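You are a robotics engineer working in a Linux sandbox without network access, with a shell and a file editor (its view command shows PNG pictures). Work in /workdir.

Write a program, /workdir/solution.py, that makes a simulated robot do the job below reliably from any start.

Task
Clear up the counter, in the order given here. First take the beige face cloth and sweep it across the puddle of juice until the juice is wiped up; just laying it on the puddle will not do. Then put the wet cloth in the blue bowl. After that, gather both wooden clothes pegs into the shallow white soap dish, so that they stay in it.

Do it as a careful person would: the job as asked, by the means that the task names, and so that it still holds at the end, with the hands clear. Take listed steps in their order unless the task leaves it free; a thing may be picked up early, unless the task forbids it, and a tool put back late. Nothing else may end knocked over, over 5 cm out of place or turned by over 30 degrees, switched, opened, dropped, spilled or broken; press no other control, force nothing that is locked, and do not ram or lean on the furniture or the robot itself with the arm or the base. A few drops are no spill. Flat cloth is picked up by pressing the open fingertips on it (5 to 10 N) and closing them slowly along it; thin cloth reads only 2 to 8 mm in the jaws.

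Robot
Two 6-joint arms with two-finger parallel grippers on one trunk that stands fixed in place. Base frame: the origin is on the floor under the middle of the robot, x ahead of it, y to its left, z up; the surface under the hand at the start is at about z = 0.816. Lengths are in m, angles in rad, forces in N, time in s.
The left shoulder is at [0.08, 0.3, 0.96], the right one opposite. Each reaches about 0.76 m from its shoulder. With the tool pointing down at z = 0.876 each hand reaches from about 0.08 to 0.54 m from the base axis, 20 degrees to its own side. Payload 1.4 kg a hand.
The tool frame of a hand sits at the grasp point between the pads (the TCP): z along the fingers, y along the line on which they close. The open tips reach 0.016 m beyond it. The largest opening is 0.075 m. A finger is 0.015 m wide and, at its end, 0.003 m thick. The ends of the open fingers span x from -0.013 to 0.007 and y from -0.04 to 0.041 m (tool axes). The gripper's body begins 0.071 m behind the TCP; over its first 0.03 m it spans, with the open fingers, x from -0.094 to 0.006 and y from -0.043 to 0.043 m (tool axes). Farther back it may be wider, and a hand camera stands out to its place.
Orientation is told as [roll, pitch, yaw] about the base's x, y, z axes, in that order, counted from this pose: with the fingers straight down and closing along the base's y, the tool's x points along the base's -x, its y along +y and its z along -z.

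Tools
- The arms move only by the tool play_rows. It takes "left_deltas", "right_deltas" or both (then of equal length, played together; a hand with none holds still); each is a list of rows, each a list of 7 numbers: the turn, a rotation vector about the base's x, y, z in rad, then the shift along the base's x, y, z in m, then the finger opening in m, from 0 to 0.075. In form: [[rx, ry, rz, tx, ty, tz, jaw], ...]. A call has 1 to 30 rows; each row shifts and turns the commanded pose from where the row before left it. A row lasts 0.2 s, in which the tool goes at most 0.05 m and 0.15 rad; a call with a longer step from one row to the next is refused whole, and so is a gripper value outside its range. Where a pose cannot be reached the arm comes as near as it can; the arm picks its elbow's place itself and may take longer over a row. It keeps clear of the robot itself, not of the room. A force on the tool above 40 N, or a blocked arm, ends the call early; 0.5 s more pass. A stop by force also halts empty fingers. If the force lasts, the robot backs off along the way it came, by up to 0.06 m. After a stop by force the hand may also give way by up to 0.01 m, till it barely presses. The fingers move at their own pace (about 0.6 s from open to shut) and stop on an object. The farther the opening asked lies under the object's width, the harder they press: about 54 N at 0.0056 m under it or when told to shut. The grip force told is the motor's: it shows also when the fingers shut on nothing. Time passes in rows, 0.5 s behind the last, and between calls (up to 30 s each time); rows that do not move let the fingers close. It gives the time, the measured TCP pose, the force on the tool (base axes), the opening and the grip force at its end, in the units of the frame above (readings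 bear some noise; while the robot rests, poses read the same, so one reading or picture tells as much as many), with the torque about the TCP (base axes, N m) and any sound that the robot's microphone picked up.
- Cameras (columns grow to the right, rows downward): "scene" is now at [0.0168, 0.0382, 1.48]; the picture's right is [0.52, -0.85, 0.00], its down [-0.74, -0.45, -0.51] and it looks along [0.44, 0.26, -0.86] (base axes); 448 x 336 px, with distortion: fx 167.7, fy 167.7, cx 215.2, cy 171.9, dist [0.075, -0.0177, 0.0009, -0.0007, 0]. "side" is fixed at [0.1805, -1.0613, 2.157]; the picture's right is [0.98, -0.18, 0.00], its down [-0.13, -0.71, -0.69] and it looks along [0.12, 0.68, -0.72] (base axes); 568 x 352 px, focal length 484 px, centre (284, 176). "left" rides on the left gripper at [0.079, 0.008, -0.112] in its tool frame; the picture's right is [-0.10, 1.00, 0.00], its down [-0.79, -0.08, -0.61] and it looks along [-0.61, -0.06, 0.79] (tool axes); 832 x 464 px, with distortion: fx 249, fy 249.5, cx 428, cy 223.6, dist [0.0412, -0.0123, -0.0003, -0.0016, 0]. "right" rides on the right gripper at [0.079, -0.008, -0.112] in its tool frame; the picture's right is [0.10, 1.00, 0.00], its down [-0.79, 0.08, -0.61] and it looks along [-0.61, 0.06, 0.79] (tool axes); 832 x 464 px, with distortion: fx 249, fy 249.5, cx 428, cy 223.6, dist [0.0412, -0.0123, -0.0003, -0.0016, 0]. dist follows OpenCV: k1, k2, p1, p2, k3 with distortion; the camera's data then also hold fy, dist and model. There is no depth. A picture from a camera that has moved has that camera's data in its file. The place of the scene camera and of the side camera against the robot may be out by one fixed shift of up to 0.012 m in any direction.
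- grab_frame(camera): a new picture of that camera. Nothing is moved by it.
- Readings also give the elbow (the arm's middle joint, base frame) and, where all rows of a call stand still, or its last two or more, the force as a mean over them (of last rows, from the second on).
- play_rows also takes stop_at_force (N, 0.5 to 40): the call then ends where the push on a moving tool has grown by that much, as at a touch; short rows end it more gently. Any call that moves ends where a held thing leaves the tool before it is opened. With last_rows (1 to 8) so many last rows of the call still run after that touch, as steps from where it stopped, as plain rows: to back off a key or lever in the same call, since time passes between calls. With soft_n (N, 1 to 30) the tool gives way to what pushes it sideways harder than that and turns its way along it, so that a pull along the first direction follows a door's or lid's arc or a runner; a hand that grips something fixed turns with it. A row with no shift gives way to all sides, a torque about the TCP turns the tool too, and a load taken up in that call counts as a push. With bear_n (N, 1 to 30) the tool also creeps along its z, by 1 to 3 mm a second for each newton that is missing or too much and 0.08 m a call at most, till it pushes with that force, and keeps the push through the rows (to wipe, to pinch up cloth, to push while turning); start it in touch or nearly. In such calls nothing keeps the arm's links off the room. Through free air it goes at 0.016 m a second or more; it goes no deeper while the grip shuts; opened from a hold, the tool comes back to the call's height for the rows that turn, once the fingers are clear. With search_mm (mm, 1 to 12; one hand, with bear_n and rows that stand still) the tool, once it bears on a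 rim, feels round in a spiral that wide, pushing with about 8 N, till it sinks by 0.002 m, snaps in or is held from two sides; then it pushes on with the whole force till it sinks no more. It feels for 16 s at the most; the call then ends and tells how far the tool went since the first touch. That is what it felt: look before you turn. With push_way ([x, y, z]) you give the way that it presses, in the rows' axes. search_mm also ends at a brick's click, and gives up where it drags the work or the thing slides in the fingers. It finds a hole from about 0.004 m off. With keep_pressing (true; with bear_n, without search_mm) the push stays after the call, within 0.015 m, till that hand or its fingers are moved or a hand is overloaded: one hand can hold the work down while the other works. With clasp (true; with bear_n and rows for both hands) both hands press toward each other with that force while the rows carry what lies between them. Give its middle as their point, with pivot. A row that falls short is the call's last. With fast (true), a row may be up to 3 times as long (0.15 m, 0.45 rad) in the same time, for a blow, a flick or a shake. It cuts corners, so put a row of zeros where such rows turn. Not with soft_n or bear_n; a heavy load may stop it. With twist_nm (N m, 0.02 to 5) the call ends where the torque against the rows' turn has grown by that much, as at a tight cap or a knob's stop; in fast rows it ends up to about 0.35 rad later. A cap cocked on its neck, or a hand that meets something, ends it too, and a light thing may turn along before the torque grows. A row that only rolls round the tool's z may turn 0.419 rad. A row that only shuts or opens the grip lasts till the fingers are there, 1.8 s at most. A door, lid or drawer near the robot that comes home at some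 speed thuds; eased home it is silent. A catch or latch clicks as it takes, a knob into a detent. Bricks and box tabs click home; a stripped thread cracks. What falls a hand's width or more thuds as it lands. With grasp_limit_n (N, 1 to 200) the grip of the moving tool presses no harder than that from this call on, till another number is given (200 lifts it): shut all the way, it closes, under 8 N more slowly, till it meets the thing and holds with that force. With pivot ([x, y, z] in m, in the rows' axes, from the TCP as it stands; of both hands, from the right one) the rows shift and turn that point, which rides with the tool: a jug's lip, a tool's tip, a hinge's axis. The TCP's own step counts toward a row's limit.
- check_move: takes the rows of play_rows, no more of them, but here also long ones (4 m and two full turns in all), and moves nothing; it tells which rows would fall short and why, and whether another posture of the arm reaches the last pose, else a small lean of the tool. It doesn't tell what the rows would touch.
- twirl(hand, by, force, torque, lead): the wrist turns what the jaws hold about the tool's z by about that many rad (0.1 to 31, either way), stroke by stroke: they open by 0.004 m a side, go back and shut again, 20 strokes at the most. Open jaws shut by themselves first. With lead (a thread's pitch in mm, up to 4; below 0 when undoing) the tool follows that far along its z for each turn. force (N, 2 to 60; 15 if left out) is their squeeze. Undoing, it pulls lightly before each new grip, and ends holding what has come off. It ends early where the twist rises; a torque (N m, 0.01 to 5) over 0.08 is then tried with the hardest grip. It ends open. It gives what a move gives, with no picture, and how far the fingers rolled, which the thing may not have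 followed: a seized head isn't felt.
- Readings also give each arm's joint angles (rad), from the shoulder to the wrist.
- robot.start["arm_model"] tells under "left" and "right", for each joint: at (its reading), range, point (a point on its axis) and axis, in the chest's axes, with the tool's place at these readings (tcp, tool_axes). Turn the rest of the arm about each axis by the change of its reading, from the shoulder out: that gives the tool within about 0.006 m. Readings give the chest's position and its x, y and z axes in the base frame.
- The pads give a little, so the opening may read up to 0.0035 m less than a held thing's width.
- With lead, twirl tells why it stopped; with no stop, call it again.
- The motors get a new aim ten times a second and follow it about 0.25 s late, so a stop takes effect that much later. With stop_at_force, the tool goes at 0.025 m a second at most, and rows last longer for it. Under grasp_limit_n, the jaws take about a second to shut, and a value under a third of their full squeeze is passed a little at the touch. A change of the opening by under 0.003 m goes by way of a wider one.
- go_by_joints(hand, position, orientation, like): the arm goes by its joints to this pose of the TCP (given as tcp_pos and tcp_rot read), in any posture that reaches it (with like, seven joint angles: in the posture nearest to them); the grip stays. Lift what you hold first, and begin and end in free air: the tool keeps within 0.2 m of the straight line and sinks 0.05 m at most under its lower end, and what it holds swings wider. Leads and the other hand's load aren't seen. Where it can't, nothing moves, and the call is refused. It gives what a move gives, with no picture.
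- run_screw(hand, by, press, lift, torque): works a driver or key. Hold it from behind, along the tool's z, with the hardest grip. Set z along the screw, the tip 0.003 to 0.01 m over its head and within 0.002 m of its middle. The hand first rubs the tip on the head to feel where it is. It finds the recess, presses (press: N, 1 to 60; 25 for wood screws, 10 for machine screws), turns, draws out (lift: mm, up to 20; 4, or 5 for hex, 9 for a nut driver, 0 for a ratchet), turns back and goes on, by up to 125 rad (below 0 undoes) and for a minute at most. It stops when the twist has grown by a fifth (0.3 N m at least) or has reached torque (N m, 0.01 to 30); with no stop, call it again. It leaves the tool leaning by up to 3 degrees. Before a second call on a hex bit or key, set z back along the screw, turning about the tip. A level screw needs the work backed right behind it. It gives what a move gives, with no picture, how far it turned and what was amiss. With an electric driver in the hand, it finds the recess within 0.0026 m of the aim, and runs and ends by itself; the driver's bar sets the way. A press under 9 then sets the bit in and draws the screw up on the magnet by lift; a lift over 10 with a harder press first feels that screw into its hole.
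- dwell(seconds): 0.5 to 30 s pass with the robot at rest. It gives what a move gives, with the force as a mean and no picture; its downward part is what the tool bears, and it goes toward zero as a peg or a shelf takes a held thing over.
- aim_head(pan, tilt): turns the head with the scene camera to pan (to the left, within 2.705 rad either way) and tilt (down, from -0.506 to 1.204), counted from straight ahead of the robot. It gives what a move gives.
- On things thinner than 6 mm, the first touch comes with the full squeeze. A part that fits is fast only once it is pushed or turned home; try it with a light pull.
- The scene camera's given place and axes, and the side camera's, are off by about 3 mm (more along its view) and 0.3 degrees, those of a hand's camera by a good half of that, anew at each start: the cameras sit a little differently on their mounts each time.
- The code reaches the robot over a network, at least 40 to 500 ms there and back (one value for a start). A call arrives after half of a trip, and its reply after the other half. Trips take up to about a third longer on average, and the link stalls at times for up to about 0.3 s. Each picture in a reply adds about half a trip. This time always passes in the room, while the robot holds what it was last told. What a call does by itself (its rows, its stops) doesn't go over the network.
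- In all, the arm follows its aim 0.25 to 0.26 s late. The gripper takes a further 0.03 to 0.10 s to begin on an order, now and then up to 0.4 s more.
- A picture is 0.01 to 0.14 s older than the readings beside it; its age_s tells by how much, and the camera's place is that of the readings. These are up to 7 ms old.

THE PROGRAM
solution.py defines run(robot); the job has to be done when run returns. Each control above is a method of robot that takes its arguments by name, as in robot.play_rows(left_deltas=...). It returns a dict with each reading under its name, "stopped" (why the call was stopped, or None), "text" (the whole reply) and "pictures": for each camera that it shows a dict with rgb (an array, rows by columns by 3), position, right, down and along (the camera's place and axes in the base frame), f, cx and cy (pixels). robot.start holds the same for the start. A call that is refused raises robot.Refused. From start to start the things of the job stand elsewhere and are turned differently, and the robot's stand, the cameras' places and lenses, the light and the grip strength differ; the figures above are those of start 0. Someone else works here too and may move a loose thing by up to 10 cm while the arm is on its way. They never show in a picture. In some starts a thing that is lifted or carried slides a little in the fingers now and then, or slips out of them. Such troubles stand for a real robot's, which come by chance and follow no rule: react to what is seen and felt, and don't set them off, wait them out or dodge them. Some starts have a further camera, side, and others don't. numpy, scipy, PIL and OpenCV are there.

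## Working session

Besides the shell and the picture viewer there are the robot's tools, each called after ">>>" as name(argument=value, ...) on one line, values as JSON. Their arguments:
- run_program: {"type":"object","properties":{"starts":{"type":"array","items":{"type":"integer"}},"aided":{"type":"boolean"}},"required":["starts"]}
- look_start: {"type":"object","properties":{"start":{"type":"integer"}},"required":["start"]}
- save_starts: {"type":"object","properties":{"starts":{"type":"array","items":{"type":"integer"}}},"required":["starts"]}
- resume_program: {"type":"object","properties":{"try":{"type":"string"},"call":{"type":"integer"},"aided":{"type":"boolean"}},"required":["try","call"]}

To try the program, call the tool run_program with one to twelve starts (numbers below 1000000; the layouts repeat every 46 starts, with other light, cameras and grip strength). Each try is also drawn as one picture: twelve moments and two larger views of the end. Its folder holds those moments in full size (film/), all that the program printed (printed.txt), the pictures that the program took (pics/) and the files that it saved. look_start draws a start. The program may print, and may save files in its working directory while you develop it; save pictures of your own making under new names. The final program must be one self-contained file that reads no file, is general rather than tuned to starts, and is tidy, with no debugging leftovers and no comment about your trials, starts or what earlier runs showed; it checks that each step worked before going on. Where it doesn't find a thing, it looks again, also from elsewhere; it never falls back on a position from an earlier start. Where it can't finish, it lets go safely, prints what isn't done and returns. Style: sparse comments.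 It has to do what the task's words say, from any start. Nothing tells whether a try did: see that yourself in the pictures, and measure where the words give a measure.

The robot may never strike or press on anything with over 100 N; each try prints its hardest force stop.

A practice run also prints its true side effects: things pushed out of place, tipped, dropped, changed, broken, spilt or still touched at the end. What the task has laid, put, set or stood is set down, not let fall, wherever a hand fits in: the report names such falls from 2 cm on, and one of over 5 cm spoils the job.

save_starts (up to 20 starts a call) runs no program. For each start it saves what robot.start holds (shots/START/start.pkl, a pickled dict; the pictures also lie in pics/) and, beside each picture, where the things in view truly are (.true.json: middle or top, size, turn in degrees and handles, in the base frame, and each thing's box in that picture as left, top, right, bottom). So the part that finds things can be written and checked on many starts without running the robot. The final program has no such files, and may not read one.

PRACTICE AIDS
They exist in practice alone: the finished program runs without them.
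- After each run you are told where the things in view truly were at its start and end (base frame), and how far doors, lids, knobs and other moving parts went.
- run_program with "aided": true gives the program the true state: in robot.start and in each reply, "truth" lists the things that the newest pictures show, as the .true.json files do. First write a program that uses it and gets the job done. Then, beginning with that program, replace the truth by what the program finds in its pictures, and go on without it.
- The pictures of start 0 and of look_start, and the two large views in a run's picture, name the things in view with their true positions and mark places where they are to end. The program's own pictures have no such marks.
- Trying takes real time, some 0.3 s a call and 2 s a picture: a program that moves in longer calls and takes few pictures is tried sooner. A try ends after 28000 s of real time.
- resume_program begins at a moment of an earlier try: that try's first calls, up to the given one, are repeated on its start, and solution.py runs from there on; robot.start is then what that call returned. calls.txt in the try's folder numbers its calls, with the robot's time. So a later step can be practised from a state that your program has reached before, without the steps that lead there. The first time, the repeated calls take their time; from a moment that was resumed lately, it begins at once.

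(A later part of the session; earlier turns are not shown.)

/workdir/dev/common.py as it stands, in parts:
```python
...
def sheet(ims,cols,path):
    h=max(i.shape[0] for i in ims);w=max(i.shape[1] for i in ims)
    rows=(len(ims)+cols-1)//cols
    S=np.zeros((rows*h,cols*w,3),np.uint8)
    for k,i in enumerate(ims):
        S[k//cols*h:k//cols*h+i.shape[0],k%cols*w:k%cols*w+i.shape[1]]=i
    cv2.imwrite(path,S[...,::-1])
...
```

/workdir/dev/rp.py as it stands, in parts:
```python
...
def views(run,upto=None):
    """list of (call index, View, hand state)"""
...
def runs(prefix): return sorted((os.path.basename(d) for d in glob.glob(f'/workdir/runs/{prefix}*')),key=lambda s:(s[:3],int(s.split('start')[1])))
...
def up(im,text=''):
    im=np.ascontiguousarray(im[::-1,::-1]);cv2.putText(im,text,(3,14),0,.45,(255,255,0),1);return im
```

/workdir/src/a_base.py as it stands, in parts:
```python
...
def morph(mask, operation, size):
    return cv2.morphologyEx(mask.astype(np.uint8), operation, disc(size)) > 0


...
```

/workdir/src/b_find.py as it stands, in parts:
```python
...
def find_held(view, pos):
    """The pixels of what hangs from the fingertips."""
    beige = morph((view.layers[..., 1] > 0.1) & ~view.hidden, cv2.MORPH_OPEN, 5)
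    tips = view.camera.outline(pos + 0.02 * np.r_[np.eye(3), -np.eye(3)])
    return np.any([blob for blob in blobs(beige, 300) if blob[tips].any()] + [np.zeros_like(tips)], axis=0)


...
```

```bash
cd /workdir && cat src/c_plan.py src/d_job.py dev/wrap.py dev/rp.py
```

```text
def lattice(*spans):
    return np.array(list(product(*(np.linspace(low, high, int((high - low) / 0.016) + 2) for low, high in spans))))


BODY = np.r_[lattice((-0.094, 0.006), (-0.044, 0.044), (-0.101, -0.071)),
             lattice((0.06, 0.097), (-0.012, 0.028), (-0.135, -0.097)),
             lattice((-0.085, 0.0), (-0.045, 0.045), (-0.2, -0.17))]
PAD = np.array([-0.003, 0.0, 0.012])


def finger_points(opening):
    corners = np.stack(hand_parts(opening)[:2]).reshape(2, 3, 4, 3)
    steps = np.linspace(0, 1, 5)[:, None, None, None, None]
    return (corners[:, :-1] * (1 - steps) + corners[:, 1:] * steps).reshape(-1, 3)


def tips_at(xy, height, rot, opening=0.0):
    """Where the TCP is when the pads are over xy and the lowest fingertip is at that height."""
    return at(xy - (rot @ PAD)[:2], height - (finger_points(opening) @ rot[2]).min())


class Room:
    """What is known of the counter."""

    def __init__(self):
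        self.wall = self.dish = self.bowl = self.puddle = None
        self.pegs = []
        self.clutter = np.zeros((0, 2))

    def in_dish(self, peg):
        ends = peg.xy + np.outer([-0.5, 0.5], PEG_LENGTH * heading(peg.angle))
        return dish_distance(ends, self.dish.angle, self.dish.xy).max() < -0.001

    def clearance(self, pos, rot, opening, dish=True, pegs=()):
        body = pos + BODY @ rot.T
        points = np.r_[body, pos + finger_points(opening) @ rot.T]
        flat, height = points[:, :2], points[:, 2] - COUNTER
        gaps = [self.wall - flat[:, 1], body[:, 2] - COUNTER,
                np.maximum(norm(flat - self.bowl.xy, axis=1) - BOWL_RADIUS, height - BOWL_HEIGHT - 0.01)]
        gaps += [np.maximum(peg_distance(flat, peg) + 0.004, height - PEG_HEIGHT) for peg in pegs]
        if dish:
            gaps.append(np.maximum(dish_distance(flat, self.dish.angle, self.dish.xy), height - DISH_HEIGHT))
        return min(gap.min() for gap in gaps)


def plan_pinch(hand, room, cloth):
    """A place for the fingertips a little inside the middle of the cloth's near edge, and the tool's rotation."""
    plan, mask = cloth
    points = plan.xy[mask]
    middle = (points.min(0) + points.max(0)) / 2
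    depth = depth_inside(mask | ~plan.seen & grow(mask, plan.cells(0.06))) * plan.cell
    flat = len(points) * plan.cell ** 2 > 0.028
    spots = plan.xy[mask & (depth >= min(0.03, depth[mask].max() - 0.004))][::3]
    wish = middle - [0.085 * flat, 0]
    for spot in spots[np.argsort(norm(spots - wish, axis=1))][::4][:80]:
        for lean, twist in product((30, 36, 40, 20, 10) if flat else (10, 20, 30, 38), (0, -20, 20)):
            rot = attitude(hand.arm.bearing(spot) + deg(twist), deg(lean))
            pos = tips_at(spot, 0.003, rot)
            if room.clearance(pos, rot, 0.06) > 0.008 and hand.reaches(pos + 0.015 * UP, rot):
                return spot, rot
    raise Setback("the cloth is out of reach")


def plan_stroke(hand, room, juice):
    """Start, end and tool rotation of a stroke over the juice that keeps the trailing cloth off other things."""
    trail = lattice((0, 1), (-0.065, 0.065))[::3]
    clutter = cKDTree(np.r_[room.clutter, [[9, 9]]])
    options = []
    for yaw, slant in product(deg(np.arange(-40, 71, 10)), (0, -0.012, 0.012)):
        back, side = heading(yaw), heading(yaw + np.pi / 2)
        line = side * (np.mean(np.percentile(juice @ side, [3, 97])) + slant)
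        start = line + back * ((juice @ back).max() + 0.02)
        end = line + back * ((juice @ back).min() - 0.03)
        swept = end + trail[:, :1] * (start + 0.12 * back - end) + trail[:, 1:] * side
        cost = 3 * np.mean(dish_distance(swept, room.dish.angle, room.dish.xy) < 0)
        cost += 3 * np.mean(norm(swept - room.bowl.xy, axis=1) < BOWL_RADIUS)
        cost += 3 * np.mean(swept[:, 1] > room.wall) + 2 * np.mean(clutter.query(swept)[0] < 0.008)
        for peg in room.pegs:
            cost += 3 * np.mean(peg_distance(swept, peg) < 0.006)
            cost += 6 * max(0, 0.015 - peg_distance(np.linspace(start, end, 20), peg).min())
        options.append((cost + 0.04 * abs(yaw) + 3 * abs(slant), yaw, start, end))
    for _, yaw, start, end in sorted(options, key=lambda option: option[0]):
        for lean, bank in product((28, 36, 18), (0, -12, 12)):
            rot = attitude(yaw, deg(lean), deg(bank))
            places = [tips_at(xy, 0.004, rot) for xy in np.linspace(start, end, 5)]
            if all(room.clearance(pos, rot, 0.005) > 0.008 and hand.reaches(pos, rot) for pos in places):
                return start, end, rot
    raise Setback("no stroke over the juice is in reach")


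def plan_drop(hand, room, hold, others_to_come):
    """Cost, place and tool rotation for laying a peg in the dish; hold is the grip's rotation at no yaw."""
    dish = room.dish
    lying = [peg for peg in room.pegs if room.in_dish(peg)]
    offsets = kernel_grid(0.024, 0.004).reshape(-1, 2)
    spots = dish.xy + offsets
    outline = np.r_[BODY, finger_points(0.024)] - PAD
    options = []
    for yaw in hand.arm.bearing(dish.xy) + deg(np.arange(-108, 109, 6)):
        spine = spots[:, None] + np.outer(np.linspace(-0.5, 0.5, 7), PEG_LENGTH * heading(yaw))
        inset = -dish_distance(spine, dish.angle, dish.xy).max(1)
        if lying:
            gap = np.min([peg_distance(spine, peg).min(1) for peg in lying], axis=0) - PEG_WIDTH / 2
        else:
            gap = np.abs(offsets @ heading(yaw + np.pi / 2)) + (0.004 if others_to_come else 1)
        cost = 3000 * np.maximum(0.022 - inset, 0) + 2500 * np.maximum(0.016 - gap, 0) + 200 * norm(offsets, axis=1)
        for lean, bank in product((0, -7, 7, 14), (0, -8, 8, -16, 16, -24, 24)):
            rot = turn(yaw * UP) @ turn([deg(bank), 0, 0]) @ turn([0, -deg(lean), 0]) @ hold
            free = (spots[:, 1] + (outline @ rot[1]).max() < room.wall - 0.012) & (inset > 0.005)
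            if free.any():
                best = np.argmin(np.where(free, cost, np.inf))
                options.append((cost[best] + 1.5 * abs(lean) + 0.6 * abs(bank), spots[best], rot))
    for cost, spot, rot in sorted(options, key=lambda option: option[0]):
        pos = tips_at(spot, 0.01, rot)
        if room.clearance(pos, rot, 0.024, dish=False) > 0.008 and hand.reaches(pos + 0.03 * UP, rot):
            return cost, spot, rot
    return None


def plan_grip(hand, room, peg):
    """Yaw, rotation at no yaw and opening for taking the peg so that it can then be laid in the dish."""
    others = [other for other in room.pegs if norm(other.xy - peg.xy) > 0.008]
    bearing = hand.arm.bearing(peg.xy)
    on_dish = dish_distance(peg.xy, room.dish.angle, room.dish.xy) < 0.012
    options = []
    for flip, twist, lean, bank, opening in product((0, 180), (0, -12, 12, -24, 24), (0, 10, 20, 30, -10),
                                                    (0, -8, 8, -16, 16, -24, 24), (0.04, 0.026)):
        swing = (peg.angle + deg(flip + twist) - bearing + np.pi) % (2 * np.pi) - np.pi
        cost = 1.2 * abs(twist) + 0.3 * abs(lean) + 1.2 * abs(bank) + 3 * abs(swing) + 1000 * (0.04 - opening)
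        if abs(swing) < deg(112):
            options.append((cost, bearing + swing, lean, bank, opening))
    drops, best = {}, (np.inf, None)
    for cost, yaw, lean, bank, opening in sorted(options):
        if cost >= best[0]:
            break
        hold = attitude(0, deg(lean), deg(bank))
        rot = turn(yaw * UP) @ hold
        pos = tips_at(peg.xy, 0, rot, opening)
        if room.clearance(pos, rot, opening, not on_dish, others) > 0.006 and hand.reaches(pos + 0.03 * UP, rot):
            if (lean, bank) not in drops:
                drops[lean, bank] = plan_drop(hand, room, hold, True)
            if drops[lean, bank] and cost + drops[lean, bank][0] < best[0]:
                best = cost + drops[lean, bank][0], (yaw, hold, opening)
    if best[1] is None:
        raise Setback("a peg can't be gripped where it lies")
    return best[1]


LOOKOUTS = [((0.32, 0.22, 1.04), 0, 12), ((0.39, 0.20, 1.08), 0, 20), ((0.49, 0.30, 1.03), 0, 30),
            ((0.38, 0.02, 1.04), -15, 20), ((0.33, 0.33, 1.04), 0, 14), ((0.42, 0.14, 1.02), 25, 25)]
CLOTH_HANG = 0.23


class Job:
    def __init__(self, robot):
        self.hand, self.room = Hand(robot), Room()
        self.cloth, self.views = None, []
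        self.hand.view(robot.start["pictures"]["left"])

    def travel(self, pos, rot, height=0.14, jaw=None, step=0.03):
        """Up, across and down; wide turns are made clear of the wall and by way of straight ahead."""
        hand = self.hand
        here, here_rot = hand.target, hand.fix @ hand.target_rot
        start, end = (np.r_[point[:2], max(point[2], COUNTER + height)] for point in (here, pos))
        poses = [(start, here_rot)]
        if norm(turn_between(here_rot, rot)) > deg(35):
            limit = [np.inf, (self.room.wall or np.inf) - 0.15, np.inf]
            first, last = np.minimum(start, limit), np.minimum(end, limit)
            poses.append((first, here_rot))
            if norm(turn_between(here_rot, rot)) > deg(100) or here_rot[1, 0] * rot[1, 0] < -0.5:
                poses.append(((first + last) / 2, attitude(hand.arm.bearing((first + last) / 2), deg(10))))
            poses.append((last, rot))
        hand.path(poses + [(end, rot), (pos, rot)], step, jaw)

    def look_from(self, lookout):
        place, yaw, lean = lookout
        self.travel(np.array(place), attitude(deg(yaw), deg(lean)), jaw=0)
        view = self.hand.look()
        self.hand.cast = self.hand.cast or view.cast
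        return view

    def survey(self, enough, least=2):
        """Look the counter over from one place after another until enough() says so."""
        room, self.views = self.room, []
        room.pegs, self.cloth, dishes, bowls = [], None, [], []
        for lookout in LOOKOUTS:
            view = self.look_from(lookout)
            self.views.append(view)
            dishes += filter(None, [find_dish(view)])
            bowls += filter(None, [find_bowl(view)])
            room.dish = max(dishes, key=lambda dish: dish.score, default=room.dish)
            room.bowl = max(bowls, key=lambda bowl: bowl.score, default=room.bowl)
            room.wall = room.wall or find_wall(view)
            room.pegs += [peg for peg in find_pegs(view) if peg.xy[0] < 0.67
                          and all(norm(peg.xy - known.xy) > 0.012 for known in room.pegs)]
            if room.puddle is None:
                room.puddle = find_puddle(view)
            cloths = filter(None, [self.cloth, find_cloth(view)])
            self.cloth = max(cloths, key=lambda cloth: cloth.mask.sum(), default=None)
            if len(self.views) >= least and dishes and bowls and room.wall and enough():
                return
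        if not (room.dish and room.bowl and room.wall):
            raise Setback("the dish, the bowl or the wall is not in sight")

    def holds_cloth(self):
        return self.hand.jaw == 0 and self.hand.opening > 0.0012

    def pinch_cloth(self):
        hand, room = self.hand, self.room
        spot, rot = plan_pinch(hand, room, self.cloth)
        for _ in range(4):
            self.travel(tips_at(spot - 0.03 * heading(hand.arm.bearing(spot)), 0.075, rot), rot, jaw=0.06)
            view = hand.look()
            cloth = find_cloth(view)
            if cloth is None:
                raise Setback("the cloth is not where it was")
            depth = depth_inside(cloth.mask | ~cloth.plan.seen) * cloth.plan.cell
            inside = depth.flat[np.argmin(norm(cloth.plan.xy - spot, axis=2))]
            note('inside', inside)
            if inside > 0.015:
                break
            spot, rot = plan_pinch(hand, room, cloth)
        hand.move(tips_at(spot, 0.018, rot), rot, step=0.015)
        hand.settle(tips_at(spot, 0.018, rot), 0.005)
        hand.shift(-0.028 * UP, 0.006)
        hand.set_jaw(*np.linspace(0.052, 0, 8), 0)
        if not self.holds_cloth():
            raise Setback("the fingers shut without the cloth")
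        hand.shift(0.03 * UP)
        hand.move(at(spot - 0.04 * heading(hand.arm.bearing(spot)), CLOTH_HANG + 0.02), rot, step=0.015)

    def carry_cloth(self, poses, step=0.02):
        self.hand.path(poses, step)
        if not self.holds_cloth():
            raise Setback("the cloth slipped out of the fingers")

    def sweep(self, juice):
        hand = self.hand
        start, end, rot = plan_stroke(hand, self.room, juice)
        back = (start - end) / norm(start - end)
        side = np.array([-back[1], back[0]])
        self.carry_cloth([(at(start, CLOTH_HANG + 0.02), rot)])
        self.carry_cloth([(tips_at(start + 0.01 * back, 0.06, rot), rot), (tips_at(start, 0.012, rot), rot)], 0.015)
        count = int(norm(start - end) / 0.02) + 1
        line = np.linspace(start, end, count + 1)
        line[1:-1] += np.outer(ZIG * (-1) ** np.arange(count - 1), side)
        self.carry_cloth([(tips_at(xy, 0.005, rot), rot) for xy in line], 0.008)
        PIC('left','side')
        self.carry_cloth([(tips_at(end + 0.01 * back, 0.08, rot), rot), (at(end + 0.05 * back, CLOTH_HANG + 0.03), rot)], 0.015)

    def juice_left(self):
        """Hold the cloth aside and look at the puddle's place."""
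        hand, room = self.hand, self.room
        middle = room.puddle.mean(0)
        aside = np.minimum(middle + [-0.06, 0.16], [np.inf, room.wall - 0.12])
        self.carry_cloth([(at(aside, CLOTH_HANG + 0.04), attitude(0, deg(20)))])
        view = hand.look()
        held = find_held(view, hand.pos)
        for peg in find_pegs(view, around(middle, 0.2)):
            room.pegs = [peg] + [known for known in room.pegs if norm(known.xy - peg.xy) > 0.04]
        juice, share = find_juice(view, room.puddle, room.pegs, held)
        note('juice', len(juice), share)
        return juice

    def wipe(self):
        juice = self.room.puddle
        for _ in range(4):
            self.sweep(juice)
            juice = self.juice_left()
            if len(juice) < 8:
                return

    def stow_cloth(self):
        hand, room = self.hand, self.room
        yaw = hand.arm.bearing(room.bowl.xy)
        rot = attitude(yaw, deg(20))
        over = room.bowl.xy - 0.03 * heading(yaw)
        self.carry_cloth([(at(hand.target, CLOTH_HANG + 0.06), rot), (at(over, CLOTH_HANG + BOWL_HEIGHT), rot)])
        PIC('left','side','scene')
        self.carry_cloth([(at(over, 0.22), rot)], 0.012)
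        PIC('left','side','scene')
        self.carry_cloth([(at(over, 0.14), rot)], 0.012)
        PIC('left','side')
        self.carry_cloth([(at(over, 0.065), rot)], 0.012)
        hand.set_jaw(0.03, 0.03)
        hand.move(at(over, 0.17), rot, step=0.015)

    def pick_peg(self, peg):
        hand, room = self.hand, self.room
        for _ in range(4):
            yaw, hold, opening = plan_grip(hand, room, peg)
            rot = turn(yaw * UP) @ hold
            self.travel(tips_at(peg.xy, 0.045, rot, opening), rot, 0.12, opening)
            found = find_pegs(hand.look(), around(peg.xy, 0.16))
            others = [other for other in room.pegs if other is not peg]
            found = [seen for seen in found if all(norm(seen.xy - other.xy) > 0.012 for other in others)]
            if not found:
                raise Setback("a peg is not where it was")
            before, peg = peg, min(found, key=lambda seen: norm(seen.xy - peg.xy))
            room.pegs = others + [peg]
            if norm(peg.xy - before.xy) < 0.012 and abs(np.sin(peg.angle - before.angle)) < 0.15:
                break
        hand.move(tips_at(peg.xy, 0.016, rot, opening), rot, step=0.012)
        hand.settle(tips_at(peg.xy, 0.016, rot, opening))
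        hand.shift((tips_at(peg.xy, -0.007, rot, PEG_WIDTH)[2] - hand.pos[2]) * UP, 0.006)
        note('contact', hand.pos - tips_at(peg.xy, 0, hand.rot, opening))
        PIC('left')
        hand.set_jaw(0.02, 0, 0)
        if not self.holds_peg():
            raise Setback("the fingers shut without the peg")
        room.pegs = others
        hand.shift(0.05 * UP)
        return hold

    def holds_peg(self):
        return 0.005 < self.hand.opening < 0.022

    def lay_peg(self, hold, others_to_come):
        hand, room = self.hand, self.room
        for _ in range(4):
            plan = plan_drop(hand, room, hold, others_to_come)
            if plan is None:
                raise Setback("the dish is out of reach")
            _, spot, rot = plan
            self.travel(tips_at(spot, 0.045, rot), rot, 0.062, step=0.02)
            if not self.holds_peg():
                raise Setback("a peg slipped out of the fingers")
            before, dish = room.dish, find_dish(hand.look(), around(spot, 0.22))
            note('dish', dish, before)
            if dish is None:
                break
            room.dish = dish
            if norm(dish.xy - before.xy) < 0.01:
                spot = spot + dish.xy - before.xy
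                break
        hand.move(tips_at(spot, 0.03, rot), rot, step=0.012)
        hand.settle(tips_at(spot, 0.03, rot))
        hand.shift(-0.022 * UP, 0.005)
        note('lay', hand.pos - tips_at(spot, 0, hand.rot))
        hand.set_jaw(0.022, 0.022)
        hand.shift(0.05 * UP)
        PIC('left')
        room.pegs.append(Peg(spot, np.arctan2(*(rot @ hold.T)[1::-1, 0])))


def run(robot):
    global PIC, ZIG
    PIC = lambda *c: [robot.grab_frame(camera=x) for x in c]
    ZIG = 0.02 * (int(robot.start['left_tcp_pos'][0] * 1e4) % 2)
    note('ZIG', ZIG)
    job = Job(robot)
    room = job.room
    robot.aim_head(pan=0, tilt=.95)
    job.survey(lambda: len(room.pegs) > 1 and room.puddle is not None and job.cloth, 3)
    clutter = find_clutter(job.views[2])
    room.clutter = clutter[cKDTree(room.puddle).query(clutter)[0] > 0.015]
    try:
        job.pinch_cloth()
        job.wipe()
        job.stow_cloth()
    except Setback as trouble:
        print(trouble)
    job.survey(lambda: len(room.pegs) > 1)
    for peg in list(room.pegs):
        try:
            hold = job.pick_peg(min(room.pegs, key=lambda p: norm(p.xy - peg.xy)))
            job.lay_peg(hold, True)
        except Setback as trouble:
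            print(trouble)
    job.survey(lambda: True)


import pickle as _pk, traceback as _tb
_LOG=[];_TXT=[]
def note(*a): _TXT.append(' '.join(str(np.round(x,4)) if isinstance(x,(np.ndarray,float,np.floating)) else str(x) for x in a))
class _Rec:
    def __init__(s,r): s._r=r;s.start=r.start;s.Refused=r.Refused;_LOG.append(('start',{},r.start))
    def __getattr__(s,n):
        f=getattr(s._r,n)
        def g(**k):
            r=f(**k)
            lite=dict(r);lite['pictures']={c:{a:b for a,b in p.items() if a!='rgb'}|{'png':cv2.imencode('.jpg',p['rgb'],[1,97,cv2.IMWRITE_JPEG_SAMPLING_FACTOR,cv2.IMWRITE_JPEG_SAMPLING_FACTOR_444])[1].tobytes()} for c,p in r.get('pictures',{}).items()}
            _LOG.append((n,k,lite))
            st=[x.name for x in _tb.extract_stack()[:-1] if x.filename.endswith('solution.py') or x.filename=='<string>']
            if 'left_tcp_pos' in r:
                extra=[l[:110] for l in r['text'].split('\n') if not l.startswith(('time_s','left_','right_','chest','head','left joints','right joints'))]
                note(len(_LOG)-1,r['time_s'],'/'.join(st[-4:]),r['left_tcp_pos'],np.degrees(r['left_tcp_rot']).round(),'F',r['left_wrist_force'],'jaw',r['left_opening'],r['left_finger_force'],extra or '')
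            else: note(len(_LOG)-1,n,k if n=='grab_frame' else '','/'.join(st[-4:]))
            return r
        return g
_run=run
def run(robot):
    try: _run(_Rec(robot))
    finally:
        _pk.dump(_LOG,open('log.pkl','wb'));open('notes.txt','w').write('\n'.join(_TXT)+'\n')
import pickle,glob,sys,os
from common import sheet,truth as truth0
for f in sorted(glob.glob('/workdir/src/[a-c]_*.py')): exec(compile(open(f).read(),f,'exec'))
np.set_printoptions(precision=3,suppress=True,linewidth=200)
class Fake:
    pass
def pic(p):
    p=dict(p)
    if 'rgb' not in p: p['rgb']=cv2.imdecode(np.frombuffer(p['png'],np.uint8),1)
    return p
def log(run): return pickle.load(open(glob.glob(f'/workdir/runs/{run}/log.pkl')[0],'rb'))
def views(run,upto=None):
    """list of (call index, View, hand state)"""
    L=log(run);r=Fake();r.start=L[0][2];h=Hand(r);out=[]
    for i,(n,k,rep) in enumerate(L[:upto]):
        if 'left_tcp_pos' in rep: h.reading=rep
        if 'left' in rep.get('pictures',{}):
            v=h.view(pic(rep['pictures']['left']))
            if len(out)==1: h.cast=v.cast
            v.pos,v.rot,v.call,v.opening=h.pos,h.rot,i,h.opening
            out.append(v)
    return out
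def runs(prefix): return sorted((os.path.basename(d) for d in glob.glob(f'/workdir/runs/{prefix}*')),key=lambda s:(s[:3],int(s.split('start')[1])))
def cached(prefix):
    f=f'/tmp/views_{prefix}.pkl'
    if not os.path.exists(f): pickle.dump({r:views(r) for r in runs(prefix)},open(f,'wb'))
    return pickle.load(open(f,'rb'))
def T(run): return truth0(int(run.split('start')[1])%46)
def rgbplan(v,plan): 
    im=plan.sample(v.camera.rgb).astype(np.uint8);im[~plan.seen]//=3;return np.ascontiguousarray(im)
def px(plan,xy): return (int(round((xy[1]-plan.ys[0])/plan.cell)),int(round((xy[0]-plan.xs[0])/plan.cell)))
def up(im,text=''):
    im=np.ascontiguousarray(im[::-1,::-1]);cv2.putText(im,text,(3,14),0,.45,(255,255,0),1);return im
```

```bash
cd /workdir && ls runs | tail -8; ls runs/013*49 runs/013*49/film; cat dev/nt.sh dev/sh.py dev/common.py dev/t2.py dev/t3.py; sh dev/nt.sh $(ls runs | grep 013 | grep 50) | head -120
```

```text
012_start78
012_start84
012_start85
012_start87
013_start49
013_start50
013_start53
013_start58
runs/013_start49:
calls.txt
film
film.png
log.pkl
notes.txt
pics
printed.txt
solution.py

runs/013_start49/film:
00_0s.png
01_16s.png
02_32s.png
03_44s.png
04_61s.png
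05_74s.png
06_85s.png
07_99s.png
08_115s.png
09_131s.png
10_147s.png
11_160s.png
# usage: nt.sh run [from to]
grep -v "grab_frame" /workdir/runs/$1/notes.txt | sed -e 's#/path/play##; s#/play##; s#run/##g; s#<lambda>##' | awk -v a=${2:-0} -v b=${3:-9999} '{if ($1+0>0) n=$1+0; if(n>=a&&n<=b) print}' | cut -c1-230
import sys,glob
from common import *
run,cam=sys.argv[1],sys.argv[2]
fs=sorted(glob.glob(f'/workdir/runs/{run}*/pics/*_{cam}.png'))
if len(sys.argv)>5:
    a,b=map(int,sys.argv[5].split(':'));fs=fs[a:b]
sc=float(sys.argv[3]) if len(sys.argv)>3 else 1
cols=int(sys.argv[4]) if len(sys.argv)>4 else 3
ims=[]
for f in fs:
    im=cv2.imread(f)[...,::-1].copy()
    if cam in('left','right'): im=im[::-1,::-1].copy()
    im=cv2.resize(im,None,fx=sc,fy=sc,interpolation=cv2.INTER_AREA if sc<1 else cv2.INTER_CUBIC)
    cv2.putText(im,os.path.basename(f)[:3],(5,20),0,.6,(255,255,0),2);ims.append(im)
sheet(ims,cols,f'/workdir/dev/{cam}.png');print(len(fs))
import pickle,json,glob,os,numpy as np,cv2
def load(s):
    return pickle.load(open(f'/workdir/shots/{s}/start.pkl','rb'))
def truth(s):
    th={}
    for f in glob.glob(f'/workdir/shots/{s}/pics/*.true.json'):
        for t in json.load(open(f))['things']:
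            th[(t['name'],tuple(t['centre']))]=t
    out={}
    for k,t in sorted(th.items()):
        out.setdefault(k[0],[]).append(t)
    return out
def sheet(ims,cols,path):
    h=max(i.shape[0] for i in ims);w=max(i.shape[1] for i in ims)
    rows=(len(ims)+cols-1)//cols
    S=np.zeros((rows*h,cols*w,3),np.uint8)
    for k,i in enumerate(ims):
        S[k//cols*h:k//cols*h+i.shape[0],k%cols*w:k%cols*w+i.shape[1]]=i
    cv2.imwrite(path,S[...,::-1])
def project(p,P):
    P=np.asarray(P,float)
    R=np.array([p['right'],p['down'],p['along']])
    q=(P-np.array(p['position']))@R.T
    x=q[...,0]/q[...,2];y=q[...,1]/q[...,2]
    d=p.get('dist')
    if d is not None:
        k1,k2,p1,p2,k3=d
        r2=x*x+y*y;k=1+k1*r2+k2*r2*r2+k3*r2**3
        x,y=x*k+2*p1*x*y+p2*(r2+2*x*x),y*k+p1*(r2+2*y*y)+2*p2*x*y
    return np.stack([p['f']*x+p['cx'],p.get('fy',p['f'])*y+p['cy']],-1)
def top(p,z=0.816,x0=.25,x1=1.05,y0=-.25,y1=.65,res=.001):
    xs=np.arange(x1,x0,-res);ys=np.arange(y1,y0,-res)
    X,Y=np.meshgrid(xs,ys,indexing='ij')
    uv=project(p,np.stack([X,Y,np.full_like(X,z)],-1)).astype(np.float32)
    im=cv2.remap(p['rgb'],uv[...,0],uv[...,1],cv2.INTER_CUBIC)
    return im
def grid(im,x0=.25,x1=1.05,y0=-.25,y1=.65,res=.001):
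    for x in np.arange(np.ceil(x0*10)/10,x1,.1):
        r=int((x1-x)/res);cv2.line(im,(0,r),(im.shape[1],r),(255,255,0),1);cv2.putText(im,f'{x:.1f}',(0,r-2),0,.4,(255,255,0))
    for y in np.arange(np.ceil(y0*10)/10,y1,.1):
        c=int((y1-y)/res);cv2.line(im,(c,0),(c,im.shape[0]),(255,255,0),1);cv2.putText(im,f'{y:.1f}',(c+2,12),0,.4,(255,255,0))
    return im
from rp import *
V=cached('012');ims=[]
for r,vs in V.items():
    t=T(r);d=t['soap dish'][0];b=np.array(t['small plastic bowl'][0]['centre'][:2])
    out=[r[9:]]
    for k in range(6):
        D=find_dish(vs[k]);B=find_bowl(vs[k])
        out.append(('D%d:%.2f'%(norm(D.xy-d['centre'][:2])*1e3,D.score) if D else '-')+('/B%d:%.2f'%(norm(B.xy-b)*1e3,B.score) if B else '/-')+'/%d'%len(find_pegs(vs[k])))
    print(' '.join(out))
    v=vs[2];C=find_cloth(v);im=rgbplan(v,C.plan);im[C.mask&~morph(C.mask,cv2.MORPH_ERODE,3)]=(255,0,0)
    for q in find_clutter(v): cv2.circle(im,px(C.plan,q),0,(0,0,255))
    ims.append(up(im,r)[:260])
sheet(ims[:8],4,'a.png')
s=pickle.load(open('../shots/6/start.pkl','rb'));A=Arm(s['arm_model']['left'],np.array(s['chest position']))
for p in ((.31,.22,1.04),(.30,.2,1.02),(.39,.2,1.08),(.48,.34,1.03),(.49,.36,1.09),(.52,0,1.13)):
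    print(p,[l for l in range(0,70,2) if A.solve(np.array(p),attitude(0,deg(l))) is not None][:1])
from rp import *
from common import load
import time
V=cached('012');pud0=find_puddle(V['012_start47'][1])-[.715,.278]
def ang(rot):
    z=rot[:,2];x=-rot[:,0];yaw=np.arctan2(x[1],x[0]);h=turn(-yaw*UP)@z
    return '%4d/%3d/%3d'%(np.degrees(yaw),np.degrees(np.arctan2(h[0],-h[2])),np.degrees(np.arctan2(h[1],-h[2])))
for s in range(int(sys.argv[1]),int(sys.argv[2])):
    r=Fake();r.start=load(s);h=Hand(r);t=truth0(s);room=Room();c=np.array(t['face cloth'][0]['centre'][:2])
    room.wall=c[1]+.2;d=t['soap dish'][0];room.dish=Dish(np.array(d['centre'][:2]),deg(d['yaw']),1);room.bowl=Bowl(np.array(t['small plastic bowl'][0]['centre'][:2]),1)
    room.pegs=[Peg(np.array(p['centre'][:2]),deg(p['yaw'])) for p in t['clothes peg']]
    room.clutter=lattice((-.085,.015),(-.22,-.18))+c
    t0=time.time();out=[s]
    try:
        a,b,rot=plan_stroke(h,room,pud0+c);out+=['S',ang(rot)]
        for k in range(2):
            yaw,hold,op=plan_grip(h,room,room.pegs[k]);out+=['G',ang(turn(yaw*UP)@hold),'tw%3d'%((np.degrees(yaw-room.pegs[k].angle)+90)%180-90),op]
            cost,spot,rot=plan_drop(h,room,hold,k==0);x=rot@hold.T@[1,0,0];a=np.arctan2(x[1],x[0])
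            out+=['D%3d'%cost,ang(rot),'phi%3d'%((np.degrees(a-room.dish.angle)+90)%180-90)];room.pegs[k]=Peg(spot,a)
    except Setback as e: out.append(e)
    print(*out,'%.1fs'%(time.time()-t0))
ZIG 0.02
1 1.7 run [0.3981, 0.2982, 0.8855] [ 0. -0. -1.] F [-0.2, -1.0, 0.7] jaw 0.075 0.0 
2 4.5 look_from/travel [0.3202, 0.2192, 1.0414] [ -1. -13.   1.] F [3.7, -1.1, 2.1] jaw 0.0001 43.7 
4 10.2 look_from/travel [0.3885, 0.2012, 1.0793] [ -0. -22.   1.] F [-3.9, 1.9, -4.0] jaw 0.0001 43.6 
6 16.4 look_from/travel [0.4884, 0.3003, 1.0332] [  1. -32.   1.] F [-1.8, -0.9, 0.0] jaw 0.0001 43.8 
8 23.0 pinch_cloth/travel [0.6021, 0.2823, 0.9145] [  0. -32.  -1.] F [4.2, -0.4, 2.2] jaw 0.06 0.1 
inside 0.034
10 25.8 pinch_cloth/move [0.6286, 0.2806, 0.8546] [  0. -32.  -1.] F [-9.6, 0.8, -0.3] jaw 0.06 0.1 
11 27.7 pinch_cloth/shift [0.6381, 0.2799, 0.8412] [  0. -34.  -1.] F [2.9, -0.1, 4.8] jaw 0.06 0.1 
12 36.7 pinch_cloth/set_jaw [0.6416, 0.2783, 0.8419] [  0. -35.  -2.] F [-1.3, 0.9, 3.5] jaw 0.0075 12.4 
13 38.5 pinch_cloth/shift [0.6297, 0.2791, 0.8483] [  0. -32.  -2.] F [-4.3, 0.5, -1.9] jaw 0.0074 12.3 
14 42.7 pinch_cloth/move [0.5991, 0.2812, 1.0668] [  0. -42.  -2.] F [-5.9, -0.2, -3.6] jaw 0.0074 11.7 
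15 45.2 sweep/carry_cloth [0.5616, 0.187, 1.0683] [ -3. -38.   2.] F [-2.4, 0.4, -1.8] jaw 0.0074 12.2 
16 49.5 sweep/carry_cloth [0.5601, 0.1846, 0.8605] [ -1. -32.   1.] F [1.2, 0.0, 4.4] jaw 0.0074 12.1 
17 56.9 sweep/carry_cloth [0.4775, 0.1901, 0.856] [ -3. -35.   2.] F [5.2, -1.5, 2.8] jaw 0.0075 12.9 
18 59.6 sweep/carry_cloth [0.4429, 0.1753, 0.8559] [ -3. -35.   2.] F [4.6, -3.4, 3.1] jaw 0.0075 12.9 
21 65.7 sweep/carry_cloth [0.4747, 0.1839, 1.0749] [ -0. -30.   1.] F [-8.6, 1.4, -6.3] jaw 0.0074 12.0 
22 68.5 juice_left/carry_cloth [0.44, 0.3445, 1.0846] [  1. -22.   0.] F [-6.1, -1.3, -5.0] jaw 0.0074 11.7 
juice 834 1.0
24 72.6 sweep/carry_cloth [0.59, 0.295, 1.0673] [ -7. -42.  24.] F [-8.7, 1.2, -5.5] jaw 0.0071 11.9 
25 77.0 sweep/carry_cloth [0.5933, 0.2926, 0.8572] [ -1. -31.  21.] F [8.4, -0.5, 4.3] jaw 0.0074 12.3 
26 84.5 sweep/carry_cloth [0.5147, 0.2647, 0.8554] [ -4. -35.  23.] F [4.4, -0.2, 3.3] jaw 0.0075 12.7 
27 88.4 sweep/carry_cloth [0.4672, 0.2417, 0.8554] [ -3. -35.  23.] F [0.7, 1.7, 3.9] jaw 0.0074 11.4 
30 94.5 sweep/carry_cloth [0.4972, 0.2559, 1.075] [ -1. -30.  21.] F [-10.6, 1.6, -8.5] jaw 0.007 11.8 
31 96.7 juice_left/carry_cloth [0.443, 0.3461, 1.0787] [  1. -21.   1.] F [-0.8, -1.3, -2.9] jaw 0.007 11.7 
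juice 644 1.0
33 100.9 sweep/carry_cloth [0.6076, 0.275, 1.0592] [ -1. -45.   2.] F [-7.7, 0.4, -5.0] jaw 0.007 11.8 
34 105.4 sweep/carry_cloth [0.6082, 0.2738, 0.8585] [  0. -32.   1.] F [4.0, -0.3, 4.0] jaw 0.007 11.1 
35 112.8 sweep/carry_cloth [0.5294, 0.2824, 0.8565] [ -1. -36.   1.] F [6.1, -0.1, 3.3] jaw 0.007 11.5 
36 116.8 sweep/carry_cloth [0.4766, 0.276, 0.8564] [  1. -36.   1.] F [4.0, 1.9, 3.5] jaw 0.007 11.9 
39 122.9 sweep/carry_cloth [0.507, 0.2735, 1.0739] [  1. -30.   1.] F [-7.6, 0.1, -5.6] jaw 0.007 11.2 
40 124.8 juice_left/carry_cloth [0.4445, 0.3445, 1.0808] [  1. -22.   1.] F [7.4, 0.6, 4.7] jaw 0.007 11.3 
juice 743 1.0
42 129.1 sweep/carry_cloth [0.6131, 0.2692, 1.0637] [ -1. -45.   1.] F [-12.4, 0.7, -7.1] jaw 0.007 11.2 
43 133.4 sweep/carry_cloth [0.616, 0.2675, 0.8567] [  0. -32.   1.] F [6.1, 0.3, 3.7] jaw 0.007 11.4 
44 141.1 sweep/carry_cloth [0.5375, 0.2762, 0.8564] [ -1. -36.   1.] F [7.5, -0.2, 2.9] jaw 0.007 11.8 
45 146.2 sweep/carry_cloth [0.4685, 0.2604, 0.8558] [ -1. -36.   1.] F [4.2, -2.4, 4.3] jaw 0.007 11.6 
48 152.4 sweep/carry_cloth [0.498, 0.2645, 1.0745] [  0. -30.   1.] F [-9.5, 0.5, -6.6] jaw 0.007 11.0 
49 154.4 juice_left/carry_cloth [0.4446, 0.3444, 1.0773] [  1. -21.   0.] F [1.4, -0.5, -2.4] jaw 0.007 11.7 
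juice 653 1.0
51 161.6 stow_cloth/carry_cloth [0.4966, 0.0269, 1.1015] [  0. -46. -32.] F [9.3, -4.1, 4.5] jaw 0.007 11.9 
55 166.1 stow_cloth/carry_cloth [0.4953, 0.0262, 1.0343] [  1. -34. -32.] F [-2.2, 3.1, -1.7] jaw 0.007 11.5 
59 170.6 stow_cloth/carry_cloth [0.4956, 0.0252, 0.9534] [  1. -24. -32.] F [5.4, -3.8, 2.1] jaw 0.007 11.8 
62 174.3 stow_cloth/carry_cloth [0.4952, 0.0238, 0.8841] [  1. -23. -32.] F [1.4, -0.9, 1.9] jaw 0.007 11.4 
63 175.8 stow_cloth/set_jaw [0.4949, 0.0241, 0.8839] [  1. -23. -32.] F [-2.5, 2.5, 0.7] jaw 0.0301 0.1 
64 178.3 stow_cloth/move [0.4967, 0.024, 0.9729] [  1. -25. -32.] F [6.7, -4.8, 1.6] jaw 0.0301 0.0 
65 181.8 look_from/travel [0.321, 0.2191, 1.0362] [ -0. -14.   0.] F [2.4, -2.0, 2.1] jaw 0.0 43.7 
67 186.9 look_from/travel [0.3887, 0.2008, 1.0774] [ -0. -22.   1.] F [-2.0, 1.0, -2.3] jaw 0.0 43.2 
69 196.0 pick_peg/travel [0.4081, 0.3016, 0.8784] [ -2. -12.  70.] F [0.3, -0.3, 1.9] jaw 0.0397 0.1 
71 198.6 pick_peg/move [0.4074, 0.3021, 0.8488] [ -2. -12.  70.] F [0.6, -1.2, 1.7] jaw 0.0397 0.1 
72 200.3 pick_peg/shift [0.4086, 0.3021, 0.8331] [ -2. -12.  70.] F [1.8, -0.7, 5.2] jaw 0.0398 0.4 
contact [ 0.0037 -0.0007 -0.0001]
74 203.0 pick_peg/set_jaw [0.4056, 0.3031, 0.8329] [ -2. -12.  70.] F [0.1, -0.4, 6.2] jaw 0.0111 58.0 
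75 205.2 pick_peg/shift [0.4023, 0.303, 0.8665] [ -1. -11.  69.] F [-0.2, 0.0, -2.9] jaw 0.0111 58.0 
76 210.2 lay_peg/travel [0.5222, 0.4117, 0.877] [  1. -13.   4.] F [-4.8, -0.7, -0.7] jaw 0.0111 57.3 
dish Dish(xy=array([0.522, 0.428]), angle=np.float64(0.0), score=0.6312360763549805) Dish(xy=array([0.526, 0.424]), angle=np.float64(3.07177948351002), score=0.7581167221069336)
78 213.1 lay_peg/move [0.5176, 0.4147, 0.8606] [  1. -12.   4.] F [1.6, 0.5, 0.8] jaw 0.0111 57.4 
79 215.1 lay_peg/shift [0.5185, 0.4155, 0.8433] [  1. -13.   3.] F [-8.8, -2.7, 0.4] jaw 0.0111 58.0 
lay [ 0.0017 -0.0001  0.0102]
80 217.0 lay_peg/set_jaw [0.5193, 0.4147, 0.8439] [  1. -13.   3.] F [2.5, 0.8, 0.8] jaw 0.0222 0.0 
81 219.2 lay_peg/shift [0.5167, 0.415, 0.8824] [  1. -11.   3.] F [5.7, 0.3, -0.4] jaw 0.0222 0.0 
83 226.6 pick_peg/travel [0.3914, -0.0235, 0.8836] [  9. -13. -56.] F [1.1, -2.1, 0.7] jaw 0.04 0.1 
85 229.0 pick_peg/move [0.3875, -0.0296, 0.8556] [  9. -12. -56.] F [2.5, -1.8, 1.5] jaw 0.04 0.0 
86 230.2 pick_peg/settle/shift [0.3862, -0.0294, 0.851] [  9. -12. -56.] F [1.7, -0.6, 0.8] jaw 0.04 0.0 
87 231.8 pick_peg/shift [0.3862, -0.0301, 0.8402] [  9. -13. -56.] F [2.9, -3.5, 8.8] jaw 0.0401 0.0 
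contact [ 0.0009 -0.0007  0.0041]
89 234.3 pick_peg/set_jaw [0.3811, -0.0338, 0.8382] [  8. -13. -56.] F [1.0, -2.4, 8.3] jaw 0.0114 58.0 
90 236.4 pick_peg/shift [0.3799, -0.0298, 0.8615] [  8. -11. -56.] F [-1.5, 1.0, -2.7] jaw 0.0114 57.9 
91 243.7 lay_peg/travel [0.5122, 0.4407, 0.8775] [ 17. -12.   1.] F [-4.3, -2.3, -0.2] jaw 0.0114 58.0 
dish Dish(xy=array([0.522, 0.428]), angle=np.float64(0.0), score=0.5404125452041626) Dish(xy=array([0.522, 0.428]), angle=np.float64(0.0), score=0.6312360763549805)
93 246.4 lay_peg/move [0.5152, 0.4413, 0.8666] [ 17. -12.   1.] F [1.5, -0.8, 1.7] jaw 0.0114 58.2 
94 247.7 lay_peg/settle/shift [0.512, 0.4405, 0.8593] [ 17. -12.   1.] F [1.1, -1.7, 1.9] jaw 0.0114 57.8 
95 248.8 lay_peg/settle/shift [0.5116, 0.4403, 0.8606] [ 17. -12.   1.] F [-5.0, -1.3, 0.5] jaw 0.0114 58.3 
96 250.7 lay_peg/shift [0.5154, 0.4415, 0.8463] [ 17. -12.   1.] F [4.3, 1.0, 3.1] jaw 0.0114 57.9 
lay [0.0024 0.001  0.0131]
97 252.4 lay_peg/set_jaw [0.5154, 0.4439, 0.8473] [ 18. -12.   1.] F [-3.4, -0.1, 1.1] jaw 0.0221 0.1 
98 254.5 lay_peg/shift [0.5092, 0.4416, 0.8776] [ 17. -10.   1.] F [-2.7, -1.1, -3.0] jaw 0.0221 0.1 
100 259.2 look_from/travel [0.3237, 0.2216, 1.0353] [  0. -14.   0.] F [3.1, -0.4, 1.7] jaw 0.0 43.1 
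102 264.3 look_from/travel [0.389, 0.2027, 1.0743] [ -1. -22.   1.] F [-2.8, 2.0, -2.0] jaw 0.0 43.7 
```

View /workdir/start0/pics/000_side.png

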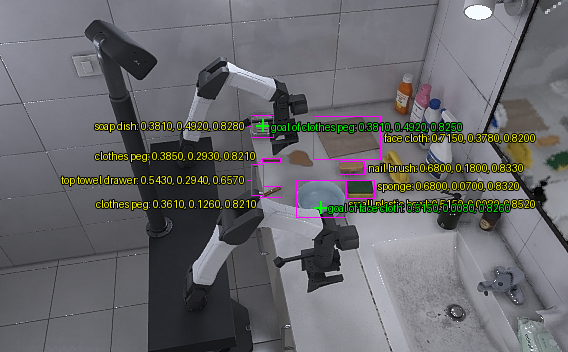

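```bash
cd /workdir/dev && cat > t4.py <<'E'
from rp import *
ims=[]
for r in runs('013'):
    L=open(f'/workdir/runs/{r}/notes.txt').read().split('\n')
    idx=[int(l.split()[0]) for l in L if 'grab_frame' in l and 'juice_left' in l]
    vs=views(r)
    for v in [v for v in vs if v.call in idx][:2]:
        held=find_held(v,v.pos);im=v.camera.rgb.copy()
        im[held&~morph(held,cv2.MORPH_ERODE,5)]=(255,0,0)
        im[v.hidden&~morph(v.hidden,cv2.MORPH_ERODE,3)]=(0,255,0)
        ims.append(up(im,r+' '+str(v.call)))
sheet(ims,2,'a.png');print(len(ims))
E
python3 t4.py
```

```text
5
```

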